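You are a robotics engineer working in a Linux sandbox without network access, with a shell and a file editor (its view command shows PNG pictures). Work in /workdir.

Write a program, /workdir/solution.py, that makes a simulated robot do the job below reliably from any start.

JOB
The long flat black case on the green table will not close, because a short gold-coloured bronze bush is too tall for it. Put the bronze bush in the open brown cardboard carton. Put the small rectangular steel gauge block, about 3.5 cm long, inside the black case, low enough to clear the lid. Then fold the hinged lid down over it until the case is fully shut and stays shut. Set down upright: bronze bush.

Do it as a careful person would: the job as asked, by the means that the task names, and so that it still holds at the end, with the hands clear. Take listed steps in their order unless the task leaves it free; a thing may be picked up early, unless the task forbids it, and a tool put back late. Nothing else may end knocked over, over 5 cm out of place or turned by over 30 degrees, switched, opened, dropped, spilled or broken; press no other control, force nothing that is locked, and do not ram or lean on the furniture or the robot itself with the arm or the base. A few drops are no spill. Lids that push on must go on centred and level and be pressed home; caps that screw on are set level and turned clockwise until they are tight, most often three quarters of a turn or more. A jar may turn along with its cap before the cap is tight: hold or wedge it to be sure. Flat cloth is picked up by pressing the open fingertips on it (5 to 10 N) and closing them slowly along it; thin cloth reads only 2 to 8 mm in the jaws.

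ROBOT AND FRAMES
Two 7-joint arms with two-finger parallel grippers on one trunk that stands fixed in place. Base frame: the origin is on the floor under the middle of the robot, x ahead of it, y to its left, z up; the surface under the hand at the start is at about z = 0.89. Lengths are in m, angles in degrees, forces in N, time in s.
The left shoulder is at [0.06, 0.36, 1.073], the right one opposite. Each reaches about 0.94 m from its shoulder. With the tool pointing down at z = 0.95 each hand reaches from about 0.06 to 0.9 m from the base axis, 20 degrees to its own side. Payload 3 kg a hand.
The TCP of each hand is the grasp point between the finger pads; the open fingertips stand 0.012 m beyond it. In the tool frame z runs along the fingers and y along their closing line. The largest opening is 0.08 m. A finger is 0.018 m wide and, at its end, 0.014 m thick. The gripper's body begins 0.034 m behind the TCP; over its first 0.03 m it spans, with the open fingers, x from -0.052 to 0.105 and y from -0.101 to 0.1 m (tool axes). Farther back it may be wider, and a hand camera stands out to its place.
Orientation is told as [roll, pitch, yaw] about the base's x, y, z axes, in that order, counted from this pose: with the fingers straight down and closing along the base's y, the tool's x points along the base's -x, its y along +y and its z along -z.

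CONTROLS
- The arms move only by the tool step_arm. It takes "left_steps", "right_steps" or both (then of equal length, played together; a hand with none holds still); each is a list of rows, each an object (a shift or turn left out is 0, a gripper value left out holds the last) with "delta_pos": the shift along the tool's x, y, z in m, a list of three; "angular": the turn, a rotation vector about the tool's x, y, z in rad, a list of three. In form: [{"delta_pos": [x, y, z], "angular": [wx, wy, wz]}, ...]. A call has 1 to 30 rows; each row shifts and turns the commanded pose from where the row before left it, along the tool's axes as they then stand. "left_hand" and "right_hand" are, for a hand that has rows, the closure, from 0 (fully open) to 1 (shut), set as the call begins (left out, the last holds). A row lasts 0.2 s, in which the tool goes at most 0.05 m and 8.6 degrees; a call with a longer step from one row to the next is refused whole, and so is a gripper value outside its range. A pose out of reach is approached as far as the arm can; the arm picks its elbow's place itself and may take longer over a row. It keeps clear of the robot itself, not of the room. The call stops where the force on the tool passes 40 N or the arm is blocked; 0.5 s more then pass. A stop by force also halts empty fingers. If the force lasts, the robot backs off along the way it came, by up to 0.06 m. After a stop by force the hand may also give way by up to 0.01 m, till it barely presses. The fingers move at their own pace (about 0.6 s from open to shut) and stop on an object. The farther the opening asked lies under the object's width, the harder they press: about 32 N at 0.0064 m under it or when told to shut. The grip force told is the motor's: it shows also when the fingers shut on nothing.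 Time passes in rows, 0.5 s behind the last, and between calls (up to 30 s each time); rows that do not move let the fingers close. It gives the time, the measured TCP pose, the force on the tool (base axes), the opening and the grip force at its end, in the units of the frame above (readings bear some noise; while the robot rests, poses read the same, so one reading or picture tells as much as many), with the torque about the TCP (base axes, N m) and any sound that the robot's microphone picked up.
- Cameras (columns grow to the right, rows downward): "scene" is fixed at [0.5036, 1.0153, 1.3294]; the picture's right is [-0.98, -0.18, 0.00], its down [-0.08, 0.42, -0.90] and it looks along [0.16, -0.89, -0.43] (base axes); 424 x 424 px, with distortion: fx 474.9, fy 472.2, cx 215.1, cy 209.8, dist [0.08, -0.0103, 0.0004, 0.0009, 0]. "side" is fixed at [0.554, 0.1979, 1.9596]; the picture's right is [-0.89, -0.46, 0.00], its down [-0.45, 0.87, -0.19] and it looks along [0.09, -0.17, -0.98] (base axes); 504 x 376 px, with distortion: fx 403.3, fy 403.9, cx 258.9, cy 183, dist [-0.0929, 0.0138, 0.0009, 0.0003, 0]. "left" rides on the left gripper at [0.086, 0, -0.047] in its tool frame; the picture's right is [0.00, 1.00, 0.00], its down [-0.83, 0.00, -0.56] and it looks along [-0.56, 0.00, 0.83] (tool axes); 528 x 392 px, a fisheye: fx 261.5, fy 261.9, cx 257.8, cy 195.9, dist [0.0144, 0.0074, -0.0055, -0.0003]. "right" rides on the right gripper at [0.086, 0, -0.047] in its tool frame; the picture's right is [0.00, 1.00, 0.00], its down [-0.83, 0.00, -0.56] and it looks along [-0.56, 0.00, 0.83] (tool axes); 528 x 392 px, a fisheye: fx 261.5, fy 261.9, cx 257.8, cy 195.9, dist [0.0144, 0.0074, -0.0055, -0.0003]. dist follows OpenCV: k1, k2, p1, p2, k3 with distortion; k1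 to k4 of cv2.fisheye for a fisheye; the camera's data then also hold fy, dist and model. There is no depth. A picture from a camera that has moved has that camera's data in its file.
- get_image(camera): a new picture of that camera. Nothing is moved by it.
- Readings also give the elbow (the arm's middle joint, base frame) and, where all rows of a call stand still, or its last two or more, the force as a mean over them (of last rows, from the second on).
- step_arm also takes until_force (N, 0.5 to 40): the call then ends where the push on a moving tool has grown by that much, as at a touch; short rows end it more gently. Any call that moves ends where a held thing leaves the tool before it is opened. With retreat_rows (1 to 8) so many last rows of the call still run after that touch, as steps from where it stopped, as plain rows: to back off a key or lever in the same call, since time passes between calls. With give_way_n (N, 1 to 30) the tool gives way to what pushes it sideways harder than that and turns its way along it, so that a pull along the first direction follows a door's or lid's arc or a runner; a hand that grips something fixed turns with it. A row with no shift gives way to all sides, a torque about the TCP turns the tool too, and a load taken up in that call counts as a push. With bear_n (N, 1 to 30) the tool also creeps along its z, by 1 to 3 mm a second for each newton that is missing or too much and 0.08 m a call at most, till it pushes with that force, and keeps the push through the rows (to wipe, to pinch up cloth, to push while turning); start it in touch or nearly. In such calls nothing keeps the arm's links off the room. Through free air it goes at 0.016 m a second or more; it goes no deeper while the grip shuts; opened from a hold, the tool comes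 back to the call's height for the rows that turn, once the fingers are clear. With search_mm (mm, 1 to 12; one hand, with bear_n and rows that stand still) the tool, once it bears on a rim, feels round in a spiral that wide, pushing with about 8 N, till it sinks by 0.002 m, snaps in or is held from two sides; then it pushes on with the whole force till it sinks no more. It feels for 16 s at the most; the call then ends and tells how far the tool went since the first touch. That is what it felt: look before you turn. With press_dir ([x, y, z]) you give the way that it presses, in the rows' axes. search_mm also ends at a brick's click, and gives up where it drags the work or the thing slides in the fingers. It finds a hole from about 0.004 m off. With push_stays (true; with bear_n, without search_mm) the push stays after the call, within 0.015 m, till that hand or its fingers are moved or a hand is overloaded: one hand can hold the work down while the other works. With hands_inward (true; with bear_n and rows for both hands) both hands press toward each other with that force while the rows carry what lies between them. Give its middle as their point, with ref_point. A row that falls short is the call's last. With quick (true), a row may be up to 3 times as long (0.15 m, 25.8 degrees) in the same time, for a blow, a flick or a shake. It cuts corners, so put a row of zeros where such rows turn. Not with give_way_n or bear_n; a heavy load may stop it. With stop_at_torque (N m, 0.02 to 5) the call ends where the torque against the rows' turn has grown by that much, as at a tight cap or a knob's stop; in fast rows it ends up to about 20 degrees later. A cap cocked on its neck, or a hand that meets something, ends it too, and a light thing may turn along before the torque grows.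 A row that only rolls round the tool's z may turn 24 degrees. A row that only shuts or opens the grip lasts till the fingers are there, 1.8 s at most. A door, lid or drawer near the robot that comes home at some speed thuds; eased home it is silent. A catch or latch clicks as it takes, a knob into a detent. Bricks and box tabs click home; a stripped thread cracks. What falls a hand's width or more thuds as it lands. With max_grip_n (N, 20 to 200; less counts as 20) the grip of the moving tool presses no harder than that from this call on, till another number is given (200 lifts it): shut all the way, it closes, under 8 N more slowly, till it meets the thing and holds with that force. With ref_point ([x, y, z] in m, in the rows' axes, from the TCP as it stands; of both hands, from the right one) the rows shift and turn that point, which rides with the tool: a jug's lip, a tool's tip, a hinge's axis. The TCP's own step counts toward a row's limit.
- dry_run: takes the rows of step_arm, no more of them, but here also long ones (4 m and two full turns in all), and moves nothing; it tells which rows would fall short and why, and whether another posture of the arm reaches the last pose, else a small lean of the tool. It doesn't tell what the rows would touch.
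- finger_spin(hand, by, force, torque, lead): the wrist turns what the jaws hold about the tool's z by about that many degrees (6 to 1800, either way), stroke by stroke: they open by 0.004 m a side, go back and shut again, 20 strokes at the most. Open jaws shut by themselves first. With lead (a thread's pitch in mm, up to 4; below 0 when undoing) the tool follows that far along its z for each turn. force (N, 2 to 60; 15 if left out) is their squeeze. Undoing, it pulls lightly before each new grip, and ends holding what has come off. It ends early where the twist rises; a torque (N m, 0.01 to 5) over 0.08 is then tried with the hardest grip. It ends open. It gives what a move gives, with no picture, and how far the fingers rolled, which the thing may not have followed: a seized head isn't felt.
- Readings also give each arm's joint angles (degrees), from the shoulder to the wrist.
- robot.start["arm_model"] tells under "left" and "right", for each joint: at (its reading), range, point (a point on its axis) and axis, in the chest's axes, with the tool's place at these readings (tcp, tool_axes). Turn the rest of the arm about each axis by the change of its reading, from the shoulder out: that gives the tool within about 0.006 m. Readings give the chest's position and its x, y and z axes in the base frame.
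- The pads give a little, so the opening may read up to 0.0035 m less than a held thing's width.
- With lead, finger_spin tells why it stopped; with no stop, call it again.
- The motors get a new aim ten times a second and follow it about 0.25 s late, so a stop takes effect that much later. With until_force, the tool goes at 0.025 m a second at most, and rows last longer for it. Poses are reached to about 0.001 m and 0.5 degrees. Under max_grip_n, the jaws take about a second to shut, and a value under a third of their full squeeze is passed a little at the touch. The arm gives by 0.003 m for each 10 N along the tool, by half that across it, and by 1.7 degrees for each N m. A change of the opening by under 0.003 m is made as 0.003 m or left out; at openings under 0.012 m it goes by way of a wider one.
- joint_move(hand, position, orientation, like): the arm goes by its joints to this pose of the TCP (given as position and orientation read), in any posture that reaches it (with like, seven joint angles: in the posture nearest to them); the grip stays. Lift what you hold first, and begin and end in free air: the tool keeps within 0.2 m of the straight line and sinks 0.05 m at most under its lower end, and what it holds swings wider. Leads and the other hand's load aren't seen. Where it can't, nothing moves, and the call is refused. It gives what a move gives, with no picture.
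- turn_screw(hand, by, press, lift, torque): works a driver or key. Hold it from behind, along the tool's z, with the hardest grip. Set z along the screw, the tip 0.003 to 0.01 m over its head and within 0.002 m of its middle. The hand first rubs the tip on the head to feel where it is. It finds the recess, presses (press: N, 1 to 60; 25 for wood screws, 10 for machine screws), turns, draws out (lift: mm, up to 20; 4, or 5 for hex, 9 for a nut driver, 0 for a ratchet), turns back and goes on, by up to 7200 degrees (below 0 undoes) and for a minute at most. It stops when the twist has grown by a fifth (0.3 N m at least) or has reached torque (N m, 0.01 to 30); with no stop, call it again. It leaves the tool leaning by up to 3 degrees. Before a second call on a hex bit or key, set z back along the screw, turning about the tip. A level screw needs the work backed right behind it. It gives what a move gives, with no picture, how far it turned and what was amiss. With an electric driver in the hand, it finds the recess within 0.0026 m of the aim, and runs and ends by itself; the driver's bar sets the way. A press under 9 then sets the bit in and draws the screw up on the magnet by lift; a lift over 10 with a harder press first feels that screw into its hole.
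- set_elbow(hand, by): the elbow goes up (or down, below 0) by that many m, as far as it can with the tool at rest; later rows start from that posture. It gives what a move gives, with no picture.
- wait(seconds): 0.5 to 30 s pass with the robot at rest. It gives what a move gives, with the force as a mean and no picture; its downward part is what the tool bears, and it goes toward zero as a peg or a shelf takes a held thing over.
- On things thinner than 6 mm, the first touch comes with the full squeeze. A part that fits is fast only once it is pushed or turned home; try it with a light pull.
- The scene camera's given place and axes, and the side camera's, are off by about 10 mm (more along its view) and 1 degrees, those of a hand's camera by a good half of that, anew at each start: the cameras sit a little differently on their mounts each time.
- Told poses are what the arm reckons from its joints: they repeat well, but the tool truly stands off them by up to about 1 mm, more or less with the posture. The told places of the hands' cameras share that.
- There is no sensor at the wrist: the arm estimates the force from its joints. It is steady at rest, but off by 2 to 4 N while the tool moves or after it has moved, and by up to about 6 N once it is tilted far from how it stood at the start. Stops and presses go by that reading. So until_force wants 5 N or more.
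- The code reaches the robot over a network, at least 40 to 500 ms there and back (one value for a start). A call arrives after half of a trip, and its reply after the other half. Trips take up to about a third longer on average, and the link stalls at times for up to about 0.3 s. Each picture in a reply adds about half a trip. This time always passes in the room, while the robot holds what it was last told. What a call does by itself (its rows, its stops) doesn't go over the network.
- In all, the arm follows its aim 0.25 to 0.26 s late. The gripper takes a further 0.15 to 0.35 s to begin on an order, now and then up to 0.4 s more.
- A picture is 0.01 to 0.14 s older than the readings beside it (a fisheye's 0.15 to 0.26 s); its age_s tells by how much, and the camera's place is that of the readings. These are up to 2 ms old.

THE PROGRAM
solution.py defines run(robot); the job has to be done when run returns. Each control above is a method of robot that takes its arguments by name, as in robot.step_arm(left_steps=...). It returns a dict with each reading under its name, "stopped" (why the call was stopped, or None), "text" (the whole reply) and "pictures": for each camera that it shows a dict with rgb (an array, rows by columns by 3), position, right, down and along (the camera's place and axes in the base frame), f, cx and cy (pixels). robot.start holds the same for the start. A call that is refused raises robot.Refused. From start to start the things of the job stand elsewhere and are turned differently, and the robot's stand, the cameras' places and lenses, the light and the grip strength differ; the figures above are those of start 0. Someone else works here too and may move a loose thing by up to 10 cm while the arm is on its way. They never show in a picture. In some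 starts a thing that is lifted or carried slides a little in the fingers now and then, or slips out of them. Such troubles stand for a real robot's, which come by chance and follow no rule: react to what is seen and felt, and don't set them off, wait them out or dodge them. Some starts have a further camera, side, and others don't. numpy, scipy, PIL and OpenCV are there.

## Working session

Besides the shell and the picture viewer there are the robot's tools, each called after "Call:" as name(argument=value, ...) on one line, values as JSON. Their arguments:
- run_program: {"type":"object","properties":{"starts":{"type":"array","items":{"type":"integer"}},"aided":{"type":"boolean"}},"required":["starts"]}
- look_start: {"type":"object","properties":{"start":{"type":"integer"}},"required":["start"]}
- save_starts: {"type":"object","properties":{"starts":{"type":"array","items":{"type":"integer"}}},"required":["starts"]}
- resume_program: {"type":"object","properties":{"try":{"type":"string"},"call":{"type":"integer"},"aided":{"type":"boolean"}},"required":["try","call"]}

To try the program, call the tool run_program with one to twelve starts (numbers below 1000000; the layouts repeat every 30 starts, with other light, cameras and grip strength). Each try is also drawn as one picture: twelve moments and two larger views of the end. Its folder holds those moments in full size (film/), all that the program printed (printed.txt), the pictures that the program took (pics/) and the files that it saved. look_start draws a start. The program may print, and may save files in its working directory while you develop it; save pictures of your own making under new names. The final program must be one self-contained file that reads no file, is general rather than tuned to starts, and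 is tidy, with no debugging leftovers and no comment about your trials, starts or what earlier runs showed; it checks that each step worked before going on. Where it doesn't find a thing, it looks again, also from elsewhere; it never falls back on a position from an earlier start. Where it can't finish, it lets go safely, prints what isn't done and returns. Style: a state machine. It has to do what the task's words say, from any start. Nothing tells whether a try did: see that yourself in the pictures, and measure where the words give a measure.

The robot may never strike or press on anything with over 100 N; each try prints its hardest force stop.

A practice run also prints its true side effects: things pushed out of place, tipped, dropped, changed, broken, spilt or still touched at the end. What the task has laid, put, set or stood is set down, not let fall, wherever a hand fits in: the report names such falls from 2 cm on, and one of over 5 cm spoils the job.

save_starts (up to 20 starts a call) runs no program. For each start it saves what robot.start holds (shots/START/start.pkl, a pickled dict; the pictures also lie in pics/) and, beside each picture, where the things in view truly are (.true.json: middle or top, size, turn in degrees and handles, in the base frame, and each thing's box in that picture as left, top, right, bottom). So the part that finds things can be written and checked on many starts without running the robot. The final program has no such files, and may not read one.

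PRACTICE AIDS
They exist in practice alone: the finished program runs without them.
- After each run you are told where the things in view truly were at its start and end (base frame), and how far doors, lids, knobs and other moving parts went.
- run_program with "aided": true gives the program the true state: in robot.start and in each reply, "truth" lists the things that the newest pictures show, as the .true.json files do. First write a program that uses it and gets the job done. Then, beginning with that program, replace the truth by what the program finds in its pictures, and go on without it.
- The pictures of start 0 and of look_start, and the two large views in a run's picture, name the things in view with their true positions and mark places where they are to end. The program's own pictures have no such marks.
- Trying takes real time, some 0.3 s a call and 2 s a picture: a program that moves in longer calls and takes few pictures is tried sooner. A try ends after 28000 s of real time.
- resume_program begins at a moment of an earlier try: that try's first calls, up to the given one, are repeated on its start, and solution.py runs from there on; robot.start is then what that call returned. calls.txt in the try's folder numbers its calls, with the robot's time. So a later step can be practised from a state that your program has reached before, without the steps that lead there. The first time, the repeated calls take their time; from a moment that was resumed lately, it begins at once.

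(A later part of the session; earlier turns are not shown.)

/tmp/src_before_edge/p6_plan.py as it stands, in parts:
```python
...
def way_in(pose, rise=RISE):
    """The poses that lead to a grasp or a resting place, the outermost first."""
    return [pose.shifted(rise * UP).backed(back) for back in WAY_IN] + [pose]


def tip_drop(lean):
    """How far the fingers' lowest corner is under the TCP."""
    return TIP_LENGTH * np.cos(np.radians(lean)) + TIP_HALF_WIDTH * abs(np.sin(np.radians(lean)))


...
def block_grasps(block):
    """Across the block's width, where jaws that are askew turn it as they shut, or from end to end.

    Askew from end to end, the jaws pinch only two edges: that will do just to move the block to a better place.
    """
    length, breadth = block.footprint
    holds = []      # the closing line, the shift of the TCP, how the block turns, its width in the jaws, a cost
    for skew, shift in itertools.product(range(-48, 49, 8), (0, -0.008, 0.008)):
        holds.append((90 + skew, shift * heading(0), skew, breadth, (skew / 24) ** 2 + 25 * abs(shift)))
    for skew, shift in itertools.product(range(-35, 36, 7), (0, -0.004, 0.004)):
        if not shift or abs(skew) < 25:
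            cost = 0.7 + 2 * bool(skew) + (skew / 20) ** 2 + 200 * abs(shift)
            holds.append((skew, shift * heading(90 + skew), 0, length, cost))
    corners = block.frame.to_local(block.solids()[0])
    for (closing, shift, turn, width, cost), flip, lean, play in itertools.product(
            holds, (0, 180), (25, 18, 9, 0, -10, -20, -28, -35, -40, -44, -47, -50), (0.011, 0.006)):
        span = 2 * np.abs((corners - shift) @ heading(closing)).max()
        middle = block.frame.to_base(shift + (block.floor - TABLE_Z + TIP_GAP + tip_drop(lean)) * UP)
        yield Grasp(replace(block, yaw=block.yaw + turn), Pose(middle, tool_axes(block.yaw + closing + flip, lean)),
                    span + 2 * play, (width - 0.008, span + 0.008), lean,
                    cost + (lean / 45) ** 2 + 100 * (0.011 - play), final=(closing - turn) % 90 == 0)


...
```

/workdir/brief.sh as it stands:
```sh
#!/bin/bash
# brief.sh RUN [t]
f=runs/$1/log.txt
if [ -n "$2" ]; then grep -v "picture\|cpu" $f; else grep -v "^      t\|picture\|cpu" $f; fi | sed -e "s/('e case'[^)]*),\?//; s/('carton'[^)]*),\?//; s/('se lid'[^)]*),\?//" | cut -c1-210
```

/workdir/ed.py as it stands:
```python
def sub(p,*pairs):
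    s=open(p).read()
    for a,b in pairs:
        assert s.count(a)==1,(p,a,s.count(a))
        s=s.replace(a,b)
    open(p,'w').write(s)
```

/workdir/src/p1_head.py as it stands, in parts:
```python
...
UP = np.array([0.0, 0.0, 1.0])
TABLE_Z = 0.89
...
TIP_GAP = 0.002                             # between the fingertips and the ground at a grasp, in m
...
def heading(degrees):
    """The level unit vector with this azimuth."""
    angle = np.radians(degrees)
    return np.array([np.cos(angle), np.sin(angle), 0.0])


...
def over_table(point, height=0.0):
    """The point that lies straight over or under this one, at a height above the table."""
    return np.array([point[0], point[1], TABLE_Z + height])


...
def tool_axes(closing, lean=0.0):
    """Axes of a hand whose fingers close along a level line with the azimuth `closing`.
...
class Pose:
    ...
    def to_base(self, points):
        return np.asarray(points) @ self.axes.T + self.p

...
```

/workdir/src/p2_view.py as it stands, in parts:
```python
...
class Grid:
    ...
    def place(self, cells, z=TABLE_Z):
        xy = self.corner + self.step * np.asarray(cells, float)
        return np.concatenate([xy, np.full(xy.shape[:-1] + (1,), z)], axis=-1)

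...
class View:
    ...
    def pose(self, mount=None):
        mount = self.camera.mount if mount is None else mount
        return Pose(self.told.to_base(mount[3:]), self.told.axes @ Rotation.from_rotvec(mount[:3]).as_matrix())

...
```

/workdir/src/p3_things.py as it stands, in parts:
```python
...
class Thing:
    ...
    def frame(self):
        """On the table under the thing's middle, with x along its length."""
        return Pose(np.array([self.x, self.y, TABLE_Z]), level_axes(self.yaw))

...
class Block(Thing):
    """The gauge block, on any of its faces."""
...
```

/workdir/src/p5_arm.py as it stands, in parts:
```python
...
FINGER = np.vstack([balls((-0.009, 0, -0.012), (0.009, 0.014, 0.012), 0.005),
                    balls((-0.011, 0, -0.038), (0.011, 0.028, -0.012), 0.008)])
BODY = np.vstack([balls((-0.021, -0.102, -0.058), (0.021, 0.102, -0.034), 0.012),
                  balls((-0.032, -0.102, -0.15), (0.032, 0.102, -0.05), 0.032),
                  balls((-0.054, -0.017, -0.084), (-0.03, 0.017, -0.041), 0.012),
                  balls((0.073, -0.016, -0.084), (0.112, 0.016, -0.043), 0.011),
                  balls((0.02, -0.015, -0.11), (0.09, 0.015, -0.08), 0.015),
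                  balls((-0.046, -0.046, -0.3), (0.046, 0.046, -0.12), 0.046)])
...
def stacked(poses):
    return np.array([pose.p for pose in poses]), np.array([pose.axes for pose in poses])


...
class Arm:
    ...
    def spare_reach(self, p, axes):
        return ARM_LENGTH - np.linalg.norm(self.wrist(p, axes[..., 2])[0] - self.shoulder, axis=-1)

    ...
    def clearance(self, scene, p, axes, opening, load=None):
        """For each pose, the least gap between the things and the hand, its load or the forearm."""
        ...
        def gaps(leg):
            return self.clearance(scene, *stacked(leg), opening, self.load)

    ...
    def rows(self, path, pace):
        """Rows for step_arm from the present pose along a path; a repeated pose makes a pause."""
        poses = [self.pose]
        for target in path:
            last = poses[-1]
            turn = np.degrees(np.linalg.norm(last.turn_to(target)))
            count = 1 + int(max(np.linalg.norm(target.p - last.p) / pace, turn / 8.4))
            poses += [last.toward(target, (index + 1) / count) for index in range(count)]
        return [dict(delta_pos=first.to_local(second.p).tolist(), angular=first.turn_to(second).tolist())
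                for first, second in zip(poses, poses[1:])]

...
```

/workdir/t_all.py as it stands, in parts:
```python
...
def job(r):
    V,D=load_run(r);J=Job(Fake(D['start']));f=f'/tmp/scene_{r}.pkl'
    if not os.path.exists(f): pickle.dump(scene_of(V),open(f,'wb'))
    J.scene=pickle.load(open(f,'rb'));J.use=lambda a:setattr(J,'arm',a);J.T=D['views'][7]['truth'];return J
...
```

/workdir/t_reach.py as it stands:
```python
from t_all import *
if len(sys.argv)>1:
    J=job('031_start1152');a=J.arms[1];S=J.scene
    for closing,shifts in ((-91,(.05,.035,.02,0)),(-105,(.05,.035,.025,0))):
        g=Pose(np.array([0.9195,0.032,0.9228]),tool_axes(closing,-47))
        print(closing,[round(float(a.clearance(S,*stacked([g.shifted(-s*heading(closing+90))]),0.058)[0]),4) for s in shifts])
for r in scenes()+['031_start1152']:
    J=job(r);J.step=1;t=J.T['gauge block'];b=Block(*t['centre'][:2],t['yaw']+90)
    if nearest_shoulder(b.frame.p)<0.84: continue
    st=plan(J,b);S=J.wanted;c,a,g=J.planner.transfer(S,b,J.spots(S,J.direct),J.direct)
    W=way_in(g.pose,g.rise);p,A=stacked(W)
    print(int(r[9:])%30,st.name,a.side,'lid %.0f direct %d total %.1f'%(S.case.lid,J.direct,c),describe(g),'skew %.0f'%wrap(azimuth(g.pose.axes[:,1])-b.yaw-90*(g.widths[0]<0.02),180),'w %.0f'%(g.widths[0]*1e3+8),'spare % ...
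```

```bash
cd /workdir && cat > t_reach2.py <<'E'
from t_all import *
J=job('031_start1152');a=J.arms[1];S=J.scene;b=Block(0.924,0.032,110)
def parts(pose,opening):
    out=[]
    p,A=stacked([pose])
    for name,balls_ in (('fing',np.vstack([FINGER+(0,opening/2,0,0),FINGER*(1,-1,1,1)-(0,opening/2,0,0)])),('body',BODY)):
        g=S.gaps(pose.to_base(balls_[:,:3]),name=='fing')-balls_[:,3];i=np.argmin(g);out.append('%s %.4f %s'%(name,g[i],balls_[i,:3].round(3)))
    return out
for closing in (-84,-91,-98):
  for lean in (-47,-48.5,-50):
    for shift in (0.004,0.007):
        P=Pose(over_table(b.frame.p,TIP_GAP+tip_drop(lean))-shift*heading(closing+90),tool_axes(closing,lean));p,A=stacked(way_in(P,0))
        print(closing,lean,shift,'spare %.4f gap %.4f'%(a.spare_reach(p,A).min(),a.clearance(S,p,A,0.058).min()),*parts(P,0.058))
E
python3 t_reach2.py
```

```text
-84 -47 0.004 spare -0.0038 gap 0.0045 fing 0.0079 [ 0.003 -0.037 -0.02 ] body 0.0079 [ 0.     0.07  -0.118]
-84 -47 0.007 spare -0.0012 gap 0.0042 fing 0.0101 [ 0.003 -0.037 -0.02 ] body 0.0058 [ 0.     0.07  -0.118]
-84 -48.5 0.004 spare -0.0023 gap -0.0011 fing 0.0084 [ 0.003 -0.037 -0.02 ] body 0.0058 [ 0.     0.07  -0.118]
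-84 -48.5 0.007 spare 0.0003 gap -0.0011 fing 0.0106 [ 0.003 -0.037 -0.02 ] body 0.0037 [ 0.     0.07  -0.118]
-84 -50 0.004 spare -0.0008 gap -0.0076 fing 0.0090 [ 0.003 -0.037 -0.02 ] body 0.0038 [ 0.     0.07  -0.118]
-84 -50 0.007 spare 0.0018 gap -0.0076 fing 0.0112 [ 0.003 -0.037 -0.02 ] body 0.0018 [ 0.     0.07  -0.118]
-91 -47 0.004 spare 0.0008 gap 0.0040 fing 0.0052 [ 0.003 -0.049 -0.02 ] body 0.0095 [ 0.009 -0.09  -0.046]
-91 -47 0.007 spare 0.0036 gap 0.0039 fing 0.0069 [ 0.003 -0.049 -0.02 ] body 0.0102 [-0.042 -0.005 -0.053]
-91 -48.5 0.004 spare 0.0023 gap -0.0026 fing 0.0057 [ 0.003 -0.049 -0.02 ] body 0.0084 [-0.042 -0.005 -0.053]
-91 -48.5 0.007 spare 0.0050 gap -0.0027 fing 0.0075 [ 0.003 -0.049 -0.02 ] body 0.0084 [-0.042 -0.005 -0.053]
-91 -50 0.004 spare 0.0036 gap -0.0091 fing 0.0063 [ 0.003 -0.049 -0.02 ] body 0.0065 [-0.042 -0.005 -0.053]
-91 -50 0.007 spare 0.0064 gap -0.0092 fing 0.0081 [ 0.003 -0.049 -0.02 ] body 0.0065 [-0.042 -0.005 -0.053]
-98 -47 0.004 spare 0.0037 gap -0.0018 fing 0.0010 [ 0.003 -0.049 -0.03 ] body -0.0018 [ 0.009 -0.09  -0.046]
-98 -47 0.007 spare 0.0066 gap 0.0012 fing 0.0037 [ 0.003 -0.049 -0.03 ] body 0.0012 [ 0.009 -0.09  -0.046]
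-98 -48.5 0.004 spare 0.0051 gap -0.0008 fing 0.0018 [ 0.003 -0.049 -0.03 ] body -0.0008 [ 0.009 -0.09  -0.046]
-98 -48.5 0.007 spare 0.0079 gap 0.0004 fing 0.0044 [ 0.003 -0.049 -0.02 ] body 0.0022 [ 0.009 -0.09  -0.046]
-98 -50 0.004 spare 0.0062 gap -0.0060 fing 0.0027 [ 0.003 -0.049 -0.03 ] body 0.0002 [ 0.009 -0.09  -0.046]
-98 -50 0.007 spare 0.0091 gap -0.0061 fing 0.0050 [ 0.003 -0.049 -0.02 ] body 0.0032 [ 0.009 -0.09  -0.046]
```

```bash
cd /workdir && python3 - <<'E'
from ed import sub
sub('src/p5_arm.py',
("""        \"\"\"Rows for step_arm from the present pose along a path; a repeated pose makes a pause.\"\"\"
""","""        \"\"\"Rows for step_arm from the present pose along a path; a repeated pose makes a pause.

        They are short where the arm is nearly straight: its elbow has to turn fast there, and the hand would stray.
        \"\"\"
"""),
("""            count = 1 + int(max(np.linalg.norm(target.p - last.p) / pace, turn / 8.4))
""","""            stride = min(pace, max(self.spare_reach(*stacked([last, target])).min(), 0.002))
            count = 1 + int(max(np.linalg.norm(target.p - last.p) / stride, turn / 8.4))
"""))
sub('src/p6_plan.py',
("""    Askew from end to end, the jaws pinch only two edges: that will do just to move the block to a better place.
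""","""    Askew from end to end, the jaws pinch only two edges: that will do just to move the block to a better place.
    A hand that lies low grips with the part of its pads that is ahead of the TCP.
"""),
("""        middle = block.frame.to_base(shift + (block.floor - TABLE_Z + TIP_GAP + tip_drop(lean)) * UP)
""","""        ahead = 0.003 * (lean < -42) * heading(closing + flip + 90)
        middle = block.frame.to_base(shift - ahead + (block.floor - TABLE_Z + TIP_GAP + tip_drop(lean)) * UP)
"""))
E
python3 t_reach.py; ./build.sh
```

```text
0 GRASP left lid 105 direct 1 total 2.3 lean -28->-28 closing -95 z 0.907 open 0.045 cost 1.03 skew 16 w 9 spare 0.0385 gap 0.0079
3 GRASP left lid 105 direct 1 total 4.8 lean -44->-44 closing -63 z 0.907 open 0.057 cost 2.46 skew 0 w 35 spare 0.0221 gap 0.0058
4 GRASP left lid 105 direct 1 total 2.0 lean -35->-35 closing -67 z 0.907 open 0.057 cost 1.30 skew 0 w 35 spare 0.0297 gap 0.0118
12 GRASP left lid 105 direct 0 total 13.7 lean -47->-47 closing -91 z 0.907 open 0.058 cost 5.69 skew -21 w 35 spare 0.0036 gap 0.0037
16 GRASP right lid 105 direct 1 total 5.9 lean -44->-44 closing -25 z 0.907 open 0.062 cost 3.93 skew 40 w 9 spare 0.0307 gap 0.0116
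18 TURN_CARTON left lid 105 direct 1 total 5.1 lean -40->-40 closing -100 z 0.907 open 0.062 cost 3.77 skew 40 w 9 spare 0.0193 gap 0.0103
21 GRASP left lid 105 direct 1 total 3.3 lean -35->-35 closing -93 z 0.907 open 0.057 cost 2.10 skew 0 w 35 spare 0.0379 gap 0.0091
12 GRASP left lid 105 direct 0 total 13.6 lean -47->-47 closing -91 z 0.907 open 0.058 cost 5.69 skew -21 w 35 spare 0.0036 gap 0.0039
2018 solution.py
```

Call:
run_program(starts=[162,192,222,252,153,166], aided=true)

```text
start 162: the program ran to its end; ended at 282 s after 85 calls; force stops 0; side effects: none; picture: runs/034_start162/film.png
truly, at the start (base frame, m): bronze bush middle [0.659, -0.015, 0.906], turned 90.0 degrees; parts carton top [0.573, 0.271, 0.893], turned 68.0 degrees; gauge block middle [0.924, 0.032, 0.897], turned -160.0 degrees; gauge case top [0.659, -0.015, 0.894], turned 93.0 degrees; gauge case lid middle [0.664, -0.084, 0.955], turned to 105.0 degrees (shut 0.0, open 105.0); red clipboard clip middle [0.573, -0.132, 0.901], turned to -0.0 degrees (shut 0.0, open 28.0); red clipboard middle [0.559, -0.262, 0.896], turned 84.0 degrees; job list sheet middle [0.559, -0.275, 0.893], its own corners [[0.441, -0.399, 0.893], [0.65, -0.42, 0.893], [0.677, -0.151, 0.893], [0.468, -0.131, 0.893]], 100% lying open; open parts carton middle [0.573, 0.271, 0.92], turned 68.0 degrees; marker pen middle [0.541, 0.177, 0.902], turned 91.0 degrees; black gauge case middle [0.659, -0.015, 0.899], turned 93.0 degrees; packing list sheet middle [0.861, -0.291, 0.89], its own corners [[0.943, -0.135, 0.89], [0.73, -0.173, 0.891], [0.778, -0.447, 0.89], [0.991, -0.41, 0.89]], 100% lying open; stores slip middle [0.859, -0.048, 0.89], its own corners [[0.912,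 -0.096, 0.89], [0.896, 0.013, 0.89], [0.807, 0.001, 0.89], [0.823, -0.108, 0.89]], 100% lying open
truly, at the end (base frame, m): bronze bush middle [0.589, 0.316, 0.905], turned 134.0 degrees; parts carton top [0.573, 0.271, 0.893], turned 68.0 degrees; gauge block middle [0.655, -0.016, 0.901], turned -176.0 degrees; gauge case top [0.659, -0.015, 0.894], turned 93.0 degrees; gauge case lid middle [0.661, -0.015, 0.914], turned to -0.0 degrees (shut 0.0, open 105.0)
truly, parts that move: gauge case lid turns from 0 (shut) to 105 (open) degrees: 105 at the start, -0 to 105 on the way, -0 at the end; red clipboard clip turns from 0 (shut) to 28 (open) degrees: -0 at the start, -0 to -0 on the way, -0 at the end
The job is done.
t 281.7 pictures 26 surveys 1

start 192: the program ran to its end; ended at 250 s after 82 calls; force stops 0; side effects: none; picture: runs/034_start192/film.png
truly, at the start (base frame, m): bronze bush middle [0.659, -0.015, 0.906], turned 90.0 degrees; parts carton top [0.573, 0.271, 0.893], turned 68.0 degrees; gauge block middle [0.924, 0.032, 0.897], turned -160.0 degrees; gauge case top [0.659, -0.015, 0.894], turned 93.0 degrees; gauge case lid middle [0.664, -0.084, 0.955], turned to 105.0 degrees (shut 0.0, open 105.0); red clipboard middle [0.559, -0.262, 0.896], turned 84.0 degrees; job list sheet middle [0.559, -0.275, 0.893], its own corners [[0.441, -0.399, 0.893], [0.65, -0.42, 0.893], [0.677, -0.151, 0.893], [0.468, -0.131, 0.893]], 100% lying open; red clipboard clip middle [0.573, -0.132, 0.901], turned to -0.0 degrees (shut 0.0, open 28.0); open parts carton middle [0.573, 0.271, 0.92], turned 68.0 degrees; marker pen middle [0.541, 0.177, 0.902], turned 91.0 degrees; black gauge case middle [0.659, -0.015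, 0.899], turned 93.0 degrees; packing list sheet middle [0.861, -0.291, 0.89], its own corners [[0.943, -0.135, 0.89], [0.73, -0.173, 0.891], [0.778, -0.447, 0.89], [0.991, -0.41, 0.89]], 100% lying open; stores slip middle [0.859, -0.048, 0.89], its own corners [[0.912, -0.096, 0.89], [0.896, 0.013, 0.89], [0.807, 0.001, 0.89], [0.823, -0.108, 0.89]], 100% lying open
truly, at the end (base frame, m): bronze bush middle [0.589, 0.315, 0.905], turned 157.0 degrees; parts carton top [0.573, 0.271, 0.893], turned 68.0 degrees; gauge block middle [0.695, -0.019, 0.898], turned -43.0 degrees; gauge case top [0.659, -0.015, 0.894], turned 93.0 degrees; gauge case lid middle [0.661, -0.015, 0.914], turned to -0.0 degrees (shut 0.0, open 105.0)
truly, parts that move: gauge case lid turns from 0 (shut) to 105 (open) degrees: 105 at the start, -0 to 105 on the way, -0 at the end; red clipboard clip turns from 0 (shut) to 28 (open) degrees: -0 at the start, -0 to -0 on the way, -0 at the end
carry: the part has slipped out of the fingers
The job is done.
t 249.6 pictures 27 surveys 1

start 222: the program ran to its end; ended at 297 s after 94 calls; force stops 0; side effects: none; picture: runs/034_start222/film.png
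truly, at the start (base frame, m): bronze bush middle [0.659, -0.015, 0.906], turned 90.0 degrees; parts carton top [0.573, 0.271, 0.893], turned 68.0 degrees; gauge block middle [0.924, 0.032, 0.897], turned -160.0 degrees; gauge case top [0.659, -0.015, 0.894], turned 93.0 degrees; gauge case lid middle [0.664, -0.084, 0.955], turned to 105.0 degrees (shut 0.0, open 105.0); job list sheet middle [0.559, -0.275, 0.893], its own corners [[0.441, -0.399, 0.893], [0.65, -0.42, 0.893], [0.677, -0.151, 0.893], [0.468, -0.131, 0.893]], 100% lying open; marker pen middle [0.541, 0.177, 0.902], turned 91.0 degrees; red clipboard middle [0.559, -0.262, 0.896], turned 84.0 degrees; open parts carton middle [0.573, 0.271, 0.92], turned 68.0 degrees; red clipboard clip middle [0.573, -0.132, 0.901], turned to -0.0 degrees (shut 0.0, open 28.0); black gauge case middle [0.659, -0.015, 0.899], turned 93.0 degrees
truly, at the end (base frame, m): bronze bush middle [0.587, 0.312, 0.905], turned 159.0 degrees; parts carton top [0.573, 0.271, 0.893], turned 68.0 degrees; gauge block middle [0.658, -0.019, 0.901], turned 3.0 degrees; gauge case top [0.66, -0.015, 0.894], turned 93.0 degrees; gauge case lid middle [0.661, -0.015, 0.914], turned to -0.0 degrees (shut 0.0, open 105.0)
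truly, parts that move: gauge case lid turns from 0 (shut) to 105 (open) degrees: 105 at the start, -0 to 105 on the way, -0 at the end; red clipboard clip turns from 0 (shut) to 28 (open) degrees: -0 at the start, -0 to -0 on the way, -0 at the end
grasp: the bronze bush is no longer where it was
The job is done.
t 297.3 pictures 31 surveys 1

start 252: the program ran to its end; ended at 243 s after 78 calls; force stops 0; side effects: none; picture: runs/034_start252/film.png
truly, at the start (base frame, m): bronze bush middle [0.659, -0.015, 0.906], turned 90.0 degrees; parts carton top [0.573, 0.271, 0.893], turned 68.0 degrees; gauge block middle [0.924, 0.032, 0.897], turned -160.0 degrees; gauge case top [0.659, -0.015, 0.894], turned 93.0 degrees; gauge case lid middle [0.664, -0.084, 0.955], turned to 105.0 degrees (shut 0.0, open 105.0); red clipboard middle [0.559, -0.262, 0.896], turned 84.0 degrees; job list sheet middle [0.559, -0.275, 0.893], its own corners [[0.441, -0.399, 0.893], [0.65, -0.42, 0.893], [0.677, -0.151, 0.893], [0.468, -0.131, 0.893]], 100% lying open; marker pen middle [0.541, 0.177, 0.902], turned 91.0 degrees; red clipboard clip middle [0.573, -0.132, 0.901], turned to -0.0 degrees (shut 0.0, open 28.0); open parts carton middle [0.573, 0.271, 0.92], turned 68.0 degrees; black gauge case middle [0.659, -0.015, 0.899], turned 93.0 degrees; packing list sheet middle [0.861, -0.291, 0.89], its own corners [[0.943, -0.135, 0.89], [0.73, -0.173, 0.891], [0.778, -0.447, 0.89], [0.991, -0.41, 0.89]], 100% lying open; stores slip middle [0.859, -0.048, 0.89], its own corners [[0.912, -0.096, 0.89], [0.896, 0.013, 0.89], [0.807, 0.001, 0.89], [0.823, -0.108, 0.89]], 100% lying open
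truly, at the end (base frame, m): bronze bush middle [0.588, 0.315, 0.905], turned 157.0 degrees; parts carton top [0.573, 0.271, 0.893], turned 68.0 degrees; gauge block middle [0.658, -0.02, 0.898], turned 96.0 degrees; gauge case top [0.659, -0.015, 0.894], turned 93.0 degrees; gauge case lid middle [0.661, -0.015, 0.914], turned to -0.0 degrees (shut 0.0, open 105.0)
truly, parts that move: gauge case lid turns from 0 (shut) to 105 (open) degrees: 105 at the start, -0 to 105 on the way, -0 at the end; red clipboard clip turns from 0 (shut) to 28 (open) degrees: -0 at the start, -0 to -0 on the way, -0 at the end
carry: the part has slipped out of the fingers
The job is done.
t 243.1 pictures 25 surveys 1

start 153: the program ran to its end; ended at 255 s after 79 calls; force stops 0; side effects: none; picture: runs/034_start153/film.png
truly, at the start (base frame, m): bronze bush middle [0.659, -0.015, 0.906], turned 90.0 degrees; parts carton top [0.632, 0.504, 0.893], turned -134.0 degrees; gauge block middle [0.902, 0.113, 0.897], turned 27.0 degrees; gauge case top [0.659, -0.015, 0.894], turned 93.0 degrees; gauge case lid middle [0.664, -0.084, 0.955], turned to 105.0 degrees (shut 0.0, open 105.0); red clipboard clip middle [0.573, -0.132, 0.901], turned to -0.0 degrees (shut 0.0, open 28.0); red clipboard middle [0.559, -0.262, 0.896], turned 84.0 degrees; job list sheet middle [0.559, -0.275, 0.893], its own corners [[0.441, -0.399, 0.893], [0.65, -0.42, 0.893], [0.677, -0.151, 0.893], [0.468, -0.131, 0.893]], 100% lying open; black gauge case middle [0.659, -0.015, 0.899], turned 93.0 degrees; open parts carton middle [0.632, 0.504, 0.92], turned -134.0 degrees; packing list sheet middle [0.861, -0.291, 0.89], its own corners [[0.943, -0.135, 0.89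], [0.73, -0.173, 0.891], [0.778, -0.447, 0.89], [0.991, -0.41, 0.89]], 100% lying open; stores slip middle [0.859, -0.048, 0.89], its own corners [[0.912, -0.096, 0.89], [0.896, 0.013, 0.89], [0.807, 0.001, 0.89], [0.823, -0.108, 0.89]], 100% lying open; marker pen middle [0.697, 0.58, 0.902], turned -111.0 degrees; lid middle [1.051, -0.07, 1.09], turned 90.0 degrees
truly, at the end (base frame, m): bronze bush middle [0.601, 0.502, 0.905], turned 161.0 degrees; parts carton top [0.632, 0.504, 0.893], turned -134.0 degrees; gauge block middle [0.656, -0.017, 0.901], turned -89.0 degrees; gauge case top [0.659, -0.015, 0.894], turned 93.0 degrees; gauge case lid middle [0.661, -0.015, 0.914], turned to -0.0 degrees (shut 0.0, open 105.0); open parts carton middle [0.632, 0.504, 0.92], turned -134.0 degrees
truly, parts that move: gauge case lid turns from 0 (shut) to 105 (open) degrees: 105 at the start, -0 to 105 on the way, -0 at the end; red clipboard clip turns from 0 (shut) to 28 (open) degrees: -0 at the start, -0 to -0 on the way, -0 at the end
grasp: the bronze bush is no longer where it was
The job is done.
t 254.8 pictures 27 surveys 1

start 166: the program ran to its end; ended at 346 s after 115 calls; force stops 0; side effects: none; picture: runs/034_start166/film.png
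truly, at the start (base frame, m): bronze bush middle [0.709, -0.065, 0.906], turned 90.0 degrees; parts carton top [0.719, 0.4, 0.893], turned -80.0 degrees; gauge block middle [0.898, -0.171, 0.897], turned 115.0 degrees; gauge case top [0.709, -0.065, 0.894], turned 93.0 degrees; gauge case lid middle [0.714, -0.134, 0.955], turned to 105.0 degrees (shut 0.0, open 105.0); job list sheet middle [0.609, -0.325, 0.893], its own corners [[0.491, -0.45, 0.893], [0.7, -0.47, 0.893], [0.727, -0.201, 0.893], [0.518, -0.181, 0.893]], 100% lying open; red clipboard middle [0.609, -0.313, 0.896], turned 84.0 degrees; red clipboard clip middle [0.623, -0.182, 0.901], turned to -0.0 degrees (shut 0.0, open 28.0); open parts carton middle [0.719, 0.4, 0.92], turned -80.0 degrees; black gauge case middle [0.709, -0.065, 0.899], turned 93.0 degrees
truly, at the end (base frame, m): bronze bush middle [0.744, 0.357, 0.905], turned 6.0 degrees; parts carton top [0.719, 0.4, 0.893], turned -80.0 degrees; gauge block middle [0.711, -0.069, 0.901], turned 115.0 degrees; gauge case top [0.709, -0.066, 0.894], turned 93.0 degrees; gauge case lid middle [0.711, -0.066, 0.914], turned to -0.0 degrees (shut 0.0, open 105.0)
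truly, parts that move: gauge case lid turns from 0 (shut) to 105 (open) degrees: 105 at the start, -0 to 105 on the way, -0 at the end; red clipboard clip turns from 0 (shut) to 28 (open) degrees: -0 at the start, -0 to -0 on the way, -0 at the end
grasp: the jaws have not got the bronze bush
carry: the part has slipped out of the fingers
set_down: the part has slipped out of the fingers
The job is done.
t 346.3 pictures 36 surveys 1
```

```bash
cd /workdir && for r in 162 192 222 252; do echo == $r; ./brief.sh 034_start$r t | awk '/SEARCH step 1/{f=1} /SHUT_LID/{f=0} f' | grep -v "search \[" | awk '/^GRASP/{g=1} /^INSPECT/{g=0} g||/truth/' | sed -e "s/('e bush'[^)]*),//" | cut -c1-175; done | head -120
```

```text
== 162
    truth [ (' block', [0.924, 0.032, 0.897], -160.0, 0),   ]
GRASP step 1
    grip left [0.9173 0.0321 0.9068] closing -91 lean -47->-47 open 0.058 skew 0 cost 5.69 direct False
      t132.6 l 30 [0.8772, 0.0337, 1.0] [0.0, 46.9, 179.2] F [-4.4, -0.1, -3.2] w 0.058 j7 -122.5 el1.20  
      t134.1 l 4 [0.8767, 0.0331, 0.9436] [0.1, 46.9, 179.2] F [-3.4, -0.4, -1.9] w 0.058 j7 -117.8 el1.17  
    confirm Block[0.8852, -0.007, 0.0, 0.89, 0.014] -0.0
      t138.4 l 13 [0.9175, 0.0328, 0.9075] [-0.1, 47.3, 179.1] F [-4.1, 0.4, -2.3] w 0.058 j7 -131.8 el1.06  
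      t140.4 l 2 [0.9176, 0.0329, 0.9075] [-0.1, 47.3, 179.1] F [-4.2, 0.3, -2.3] w 0.0344 j7 -131.8 el1.06  
      t143.8 l 14 [0.8769, 0.0333, 0.943] [0.0, 46.8, 178.7] F [-2.8, 1.0, -4.2] w 0.0344 j7 -118.7 el1.17  
CARRY step 1
      t150.9 l 30 [0.8444, 0.0948, 1.0209] [30.6, -16.5, -94.1] F [-1.8, 0.0, -1.4] w 0.0344 j7 -67.5 el1.26  
      t157.6 l 30 [0.7765, 0.2238, 1.0021] [-0.2, 46.8, 69.1] F [0.8, -0.1, -0.7] w 0.0344 j7 65.5 el1.21  
      t158.9 l 3 [0.7765, 0.2236, 0.9606] [-0.1, 46.8, 69.1] F [1.2, -0.5, 0.4] w 0.0344 j7 63.0 el1.20  
SET_DOWN step 1
      t162.0 l 4 [0.7629, 0.1862, 0.9218] [-0.1, 46.8, 69.1] F [1.4, 0.8, 0.6] w 0.0344 j7 61.3 el1.20  
      t165.6 l 15 [0.763, 0.1861, 0.9073] [0.0, 47.0, 69.1] F [0.0, 0.0, 0.6] w 0.0344 j7 60.6 el1.20 stopped in row 14 (left hand): the force on the tool changed by as muc 
      t167.0 l 2 [0.763, 0.1861, 0.9073] [0.0, 47.0, 69.1] F [0.1, -0.1, 0.4] w 0.0583 j7 60.6 el1.20  
      t169.5 l 9 [0.7763, 0.2251, 0.9599] [0.0, 47.0, 69.1] F [0.5, -1.7, -1.9] w 0.0583 j7 62.9 el1.20  
    truth [ (' block', [0.76, 0.18, 0.897], 91.0, 0),   ]
GRASP step 1
    grip left [0.7603 0.1808 0.9053] closing -90 lean 9->9 open 0.031 skew 0 cost 0.04 direct True
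      t190.8 l 30 [0.7685, 0.186, 0.9893] [-6.2, 0.9, -110.9] F [-0.4, -0.8, -0.7] w 0.0315 j7 -88.9 el1.24  
      t194.3 l 14 [0.7688, 0.1807, 0.9743] [0.1, -8.8, 179.9] F [-0.2, -0.7, -0.5] w 0.0315 j7 -156.2 el1.22  
    confirm Block[0.7618, 0.1808, 0.0, 0.89, 0.014] 0.72
      t198.3 l 6 [0.7601, 0.1809, 0.9046] [0.1, -8.8, 179.9] F [-0.3, -0.8, 1.6] w 0.0315 j7 -154.9 el1.21  
      t199.8 l 2 [0.7602, 0.1808, 0.9058] [0.1, -9.3, 179.9] F [0.1, -0.9, -0.1] w 0.008 j7 -155.1 el1.21  
      t202.2 l 9 [0.769, 0.1813, 0.9737] [0.1, -8.9, 179.9] F [-1.0, -0.2, -1.7] w 0.008 j7 -156.4 el1.22  
CARRY step 1
      t207.8 l 24 [0.6545, -0.0089, 0.978] [0.2, -8.7, -86.6] F [0.1, 0.5, -0.6] w 0.008 j7 -50.8 el1.30  
SET_DOWN step 1
      t211.0 l 4 [0.6552, -0.0177, 0.9246] [0.2, -9.2, -87.1] F [0.2, 0.1, 0.5] w 0.008 j7 -50.4 el1.28  
      t214.5 l 15 [0.6554, -0.0169, 0.9095] [-0.4, -9.2, -86.5] F [-0.6, -0.8, 0.7] w 0.008 j7 -50.0 el1.28 stopped in row 14 (left hand): the force on the tool changed by as 
      t216.0 l 2 [0.6554, -0.0169, 0.9095] [-0.4, -9.2, -86.5] F [-0.1, -0.3, 0.6] w 0.031 j7 -50.0 el1.28  
      t218.4 l 9 [0.6537, -0.0083, 0.9789] [0.2, -8.7, -87.1] F [-0.8, -0.6, -1.9] w 0.031 j7 -51.4 el1.30  
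    truth [ (' block', [0.655, -0.016, 0.901], -176.0, 0),   ]
== 192
    truth [ (' block', [0.924, 0.032, 0.897], -160.0, 0),   ]
GRASP step 1
    grip left [0.9165 0.0329 0.9068] closing -91 lean -47->-47 open 0.058 skew 0 cost 5.69 direct False
      t127.0 l 13 [0.8756, 0.0335, 0.9437] [0.3, 47.2, 179.4] F [1.1, -0.5, -0.8] w 0.0581 j7 -118.0 el1.18  
    confirm Block[0.9235, 0.0328, 110.0, 0.89, 0.014] 0.96
      t130.9 l 11 [0.9168, 0.0328, 0.9068] [-0.2, 46.9, 178.7] F [0.0, -0.7, -1.5] w 0.0581 j7 -132.8 el1.06  
      t132.8 l 2 [0.9167, 0.0328, 0.9066] [-0.2, 46.9, 178.7] F [0.0, -0.5, -1.6] w 0.0345 j7 -132.8 el1.06  
      t135.8 l 12 [0.8761, 0.0344, 0.9447] [-0.2, 46.9, 178.7] F [-0.1, 0.1, -1.4] w 0.0345 j7 -119.1 el1.18  
CARRY step 1
      t138.4 l 21 [0.8379, 0.0644, 0.9791] [-0.8, 42.8, -163.7] F [0.1, -0.5, -0.1] w 0.0 j7 -104.6 el1.24 stopped in row 9 (left hand): the held thing left the tool; the comm
    !! Setback('the part has slipped out of the fingers')
RECOVER step 1
      t139.4 l 2 [0.8372, 0.0643, 0.9799] [-0.8, 42.8, -163.8] F [0.0, -0.7, -0.1] w 0.0 j7 -104.7 el1.24  
    truth [ (' block', [0.913, 0.055, 0.894], -88.0, 90),   ]
    truth [ (' block', [0.913, 0.055, 0.894], -88.0, 90),   ]
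GRASP step 1
    grip left [0.9024 0.0529 0.9069] closing -91 lean -44->-44 open 0.050 skew -16 cost 1.60 direct True
      t162.8 l 12 [0.8642, 0.0533, 0.9469] [-0.3, 43.9, 178.7] F [-0.6, -0.5, -0.3] w 0.0495 j7 -123.5 el1.20  
    confirm Block[0.9079, 0.0534, 15.0, 0.89, 0.009] 0.61
      t166.4 l 6 [0.9025, 0.0532, 0.9069] [0.3, 44.4, 179.1] F [0.6, -1.2, -1.4] w 0.0495 j7 -129.7 el1.13  
      t168.0 l 2 [0.9025, 0.0532, 0.907] [0.3, 44.4, 179.1] F [0.6, -1.2, -1.3] w 0.0132 j7 -129.8 el1.13  
      t170.2 l 8 [0.8645, 0.053, 0.946] [-0.3, 43.8, 179.2] F [-0.1, -0.8, -1.0] w 0.0132 j7 -123.0 el1.20  
CARRY step 1
      t177.1 l 30 [0.7635, 0.0417, 1.0201] [-23.9, -26.9, -9.7] F [0.2, 0.2, -0.4] w 0.0132 j7 -14.2 el1.30  
      t182.2 l 22 [0.6931, 0.0331, 0.9661] [-0.4, 43.9, 91.9] F [-0.7, 0.4, 0.8] w 0.0132 j7 74.8 el1.31  
SET_DOWN step 1
      t185.2 l 4 [0.6945, -0.0057, 0.925] [0.3, 44.0, 93.0] F [-0.9, 0.0, -0.6] w 0.0132 j7 75.3 el1.28  
      t188.8 l 14 [0.6951, -0.0052, 0.9108] [0.3, 43.9, 93.0] F [0.5, -0.2, 0.5] w 0.0132 j7 74.1 el1.27 stopped in row 14 (left hand): the force on the tool changed by as muc
      t190.2 l 2 [0.6951, -0.0053, 0.9107] [0.3, 43.9, 93.0] F [0.3, -0.3, 0.3] w 0.0493 j7 74.1 el1.27  
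      t192.7 l 9 [0.6922, 0.0327, 0.9652] [-0.4, 44.4, 92.5] F [0.4, -0.5, 0.6] w 0.0493 j7 74.5 el1.31  
    truth [ (' block', [0.695, -0.019, 0.898], -86.0, 90),   ]
== 222
    truth [ (' block', [0.924, 0.032, 0.897], -160.0, 0),   ]
GRASP step 1
    grip left [0.9165 0.0314 0.9068] closing -91 lean -47->-47 open 0.058 skew 0 cost 5.69 direct False
      t161.3 l 13 [0.8765, 0.0318, 0.9432] [-0.3, 47.0, 178.8] F [-0.4, -2.7, 0.0] w 0.0581 j7 -118.1 el1.17  
    confirm Block[0.9235, 0.0305, 110.0, 0.89, 0.014] 0.77
      t165.3 l 12 [0.9165, 0.0315, 0.9072] [0.2, 47.2, 179.1] F [-0.5, -0.4, 0.0] w 0.0581 j7 -131.8 el1.06  
      t167.5 l 2 [0.9166, 0.0317, 0.9074] [0.2, 47.2, 179.1] F [-0.3, -0.3, 0.0] w 0.0347 j7 -131.8 el1.06  
      t170.7 l 13 [0.876, 0.0321, 0.9448] [0.1, 46.6, 179.1] F [1.8, -1.0, 0.0] w 0.0347 j7 -118.7 el1.17  
CARRY step 1
      t177.6 l 30 [0.8377, 0.1009, 0.98] [28.0, -23.9, -84.4] F [-0.1, -2.1, 0.5] w 0.0347 j7 -58.7 el1.25  
      t184.2 l 30 [0.767, 0.2265, 0.9791] [-0.4, 46.9, 80.3] F [3.0, -1.4, 0.8] w 0.0347 j7 66.6 el1.25  
      t185.3 l 2 [0.7671, 0.2266, 0.9585] [-0.5, 46.8, 80.3] F [3.7, -1.2, 0.7] w 0.0347 j7 65.3 el1.25  
SET_DOWN step 1
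      t188.5 l 4 [0.7616, 0.1861, 0.9219] [-0.1, 47.3, 80.5] F [1.4, -2.7, 2.0] w 0.0347 j7 64.8 el1.24  
      t192.0 l 15 [0.7618, 0.1877, 0.9074] [0.2, 47.0, 80.7] F [1.5, -1.0, 2.6] w 0.0347 j7 64.2 el1.23 stopped in row 14 (left hand): the force on the tool changed by as muc 
      t193.5 l 2 [0.7618, 0.1877, 0.9074] [0.2, 47.0, 80.7] F [1.6, -1.0, 2.4] w 0.0575 j7 64.2 el1.23  
      t195.9 l 9 [0.7674, 0.2262, 0.9598] [0.2, 47.0, 80.7] F [1.3, -0.9, 1.7] w 0.0575 j7 65.8 el1.25  
    truth [ (' block', [0.761, 0.181, 0.897], 102.0, 0),   ]
GRASP step 1
    grip left [0.7604 0.1798 0.9053] closing 100 lean 9->9 open 0.031 skew 0 cost 0.04 direct True
      t212.3 l 17 [0.7515, 0.178, 0.9741] [0.1, -9.1, 10.0] F [0.5, -1.6, 1.0] w 0.0316 j7 31.6 el1.30  
    confirm Block[0.7596, 0.1798, 15.0, 0.89, 0.014] 0.76
      t216.2 l 6 [0.7604, 0.1801, 0.9051] [0.1, -9.1, 10.0] F [-0.9, -0.6, 1.6] w 0.0316 j7 32.2 el1.27  
      t217.7 l 2 [0.7603, 0.1801, 0.9051] [0.1, -9.1, 10.0] F [-0.8, -0.7, 2.0] w 0.0085 j7 32.2 el1.27  
      t220.2 l 9 [0.752, 0.1788, 0.9747] [-0.1, -8.6, 10.0] F [0.4, -2.0, 2.0] w 0.0085 j7 31.0 el1.30  
CARRY step 1
      t225.0 l 20 [0.6568, -0.0105, 0.978] [0.2, -9.0, -87.3] F [2.0, -2.1, 2.9] w 0.0082 j7 -49.4 el1.30  
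SET_DOWN step 1
      t228.1 l 4 [0.657, -0.0189, 0.9245] [0.1, -9.0, -87.8] F [-0.7, -0.9, 1.9] w 0.0082 j7 -48.5 el1.28  
      t231.4 l 15 [0.6571, -0.0195, 0.9107] [0.1, -9.0, -87.3] F [2.4, -2.0, 2.4] w 0.0082 j7 -47.9 el1.27 stopped in row 13 (left hand): the force on the tool changed by as m
      t232.9 l 2 [0.6571, -0.0195, 0.9106] [0.1, -9.0, -87.3] F [2.4, -2.1, 2.4] w 0.0313 j7 -47.9 el1.27  
      t235.4 l 9 [0.6568, -0.0096, 0.98] [0.1, -9.0, -87.3] F [0.4, -2.4, 1.7] w 0.0313 j7 -49.6 el1.30  
    truth [ (' block', [0.657, -0.019, 0.901], 3.0, 0),   ]
== 252
    truth [ (' block', [0.924, 0.032, 0.897], -160.0, 0),   ]
GRASP step 1
    grip left [0.9165 0.0329 0.9068] closing -91 lean -47->-47 open 0.058 skew 0 cost 5.69 direct False
      t128.6 l 15 [0.8766, 0.0332, 0.9447] [0.1, 47.2, 179.0] F [-0.7, 0.8, 2.9] w 0.0581 j7 -118.4 el1.18  
    confirm Block[0.9235, 0.032, 110.0, 0.89, 0.014] 0.83
      t132.4 l 11 [0.9171, 0.0329, 0.906] [-0.1, 47.0, 178.8] F [-0.2, 0.8, 1.3] w 0.0581 j7 -132.6 el1.06  
      t134.5 l 2 [0.9171, 0.0329, 0.906] [-0.1, 47.0, 178.8] F [-0.2, 0.9, 1.4] w 0.0347 j7 -132.6 el1.06  
      t137.6 l 12 [0.8755, 0.0334, 0.9449] [-0.1, 47.1, 178.8] F [-0.4, 0.6, 1.6] w 0.0347 j7 -118.6 el1.18  
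CARRY step 1
      t140.4 l 30 [0.8683, 0.0487, 0.98] [24.2, 37.5, -149.4] F [-0.8, 0.2, 2.2] w 0.0 j7 -105.1 el1.21 stopped in row 11 (left hand): the held thing left the tool; the comma 
    !! Setback('the part has slipped out of the fingers')
RECOVER step 1
      t141.4 l 2 [0.8682, 0.0487, 0.9801] [24.1, 37.6, -149.6] F [-1.0, -0.2, 2.2] w 0.0 j7 -105.2 el1.21  
    truth [ (' block', [0.876, 0.03, 0.894], 103.0, 90),   ]
GRASP step 1
    grip left [0.8748 0.0305 0.907 ] closing -93 lean -35->-35 open 0.041 skew -8 cost 0.72 direct True
      t157.0 l 15 [0.8429, 0.0313, 0.9676] [-0.2, 35.1, 176.6] F [0.6, 0.6, 2.3] w 0.0409 j7 -132.8 el1.21  
```

```bash
cd /workdir && cat build.sh && wc -l src/*.py && grep -n "ahead" src/*.py | head -30
```

```text
#!/bin/bash
cd /workdir; cat src/p*.py > solution.py
if [ "$1" != final ]; then cat devlog.py >> solution.py; fi
if [ -n "$2" ]; then cat $2 >> solution.py; fi
python3 -m py_compile solution.py && wc -l solution.py
  161 src/p1_head.py
  235 src/p2_view.py
  461 src/p3_things.py
  232 src/p4_scene.py
  213 src/p5_arm.py
  257 src/p6_plan.py
  406 src/p7_job.py
 1965 total
src/p6_plan.py:63:    A hand that lies low grips with the part of its pads that is ahead of the TCP.
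src/p6_plan.py:77:        ahead = 0.003 * (lean < -42) * heading(closing + flip + 90)
src/p6_plan.py:78:        middle = block.frame.to_base(shift - ahead + (block.floor - TABLE_Z + TIP_GAP + tip_drop(lean)) * UP)
```

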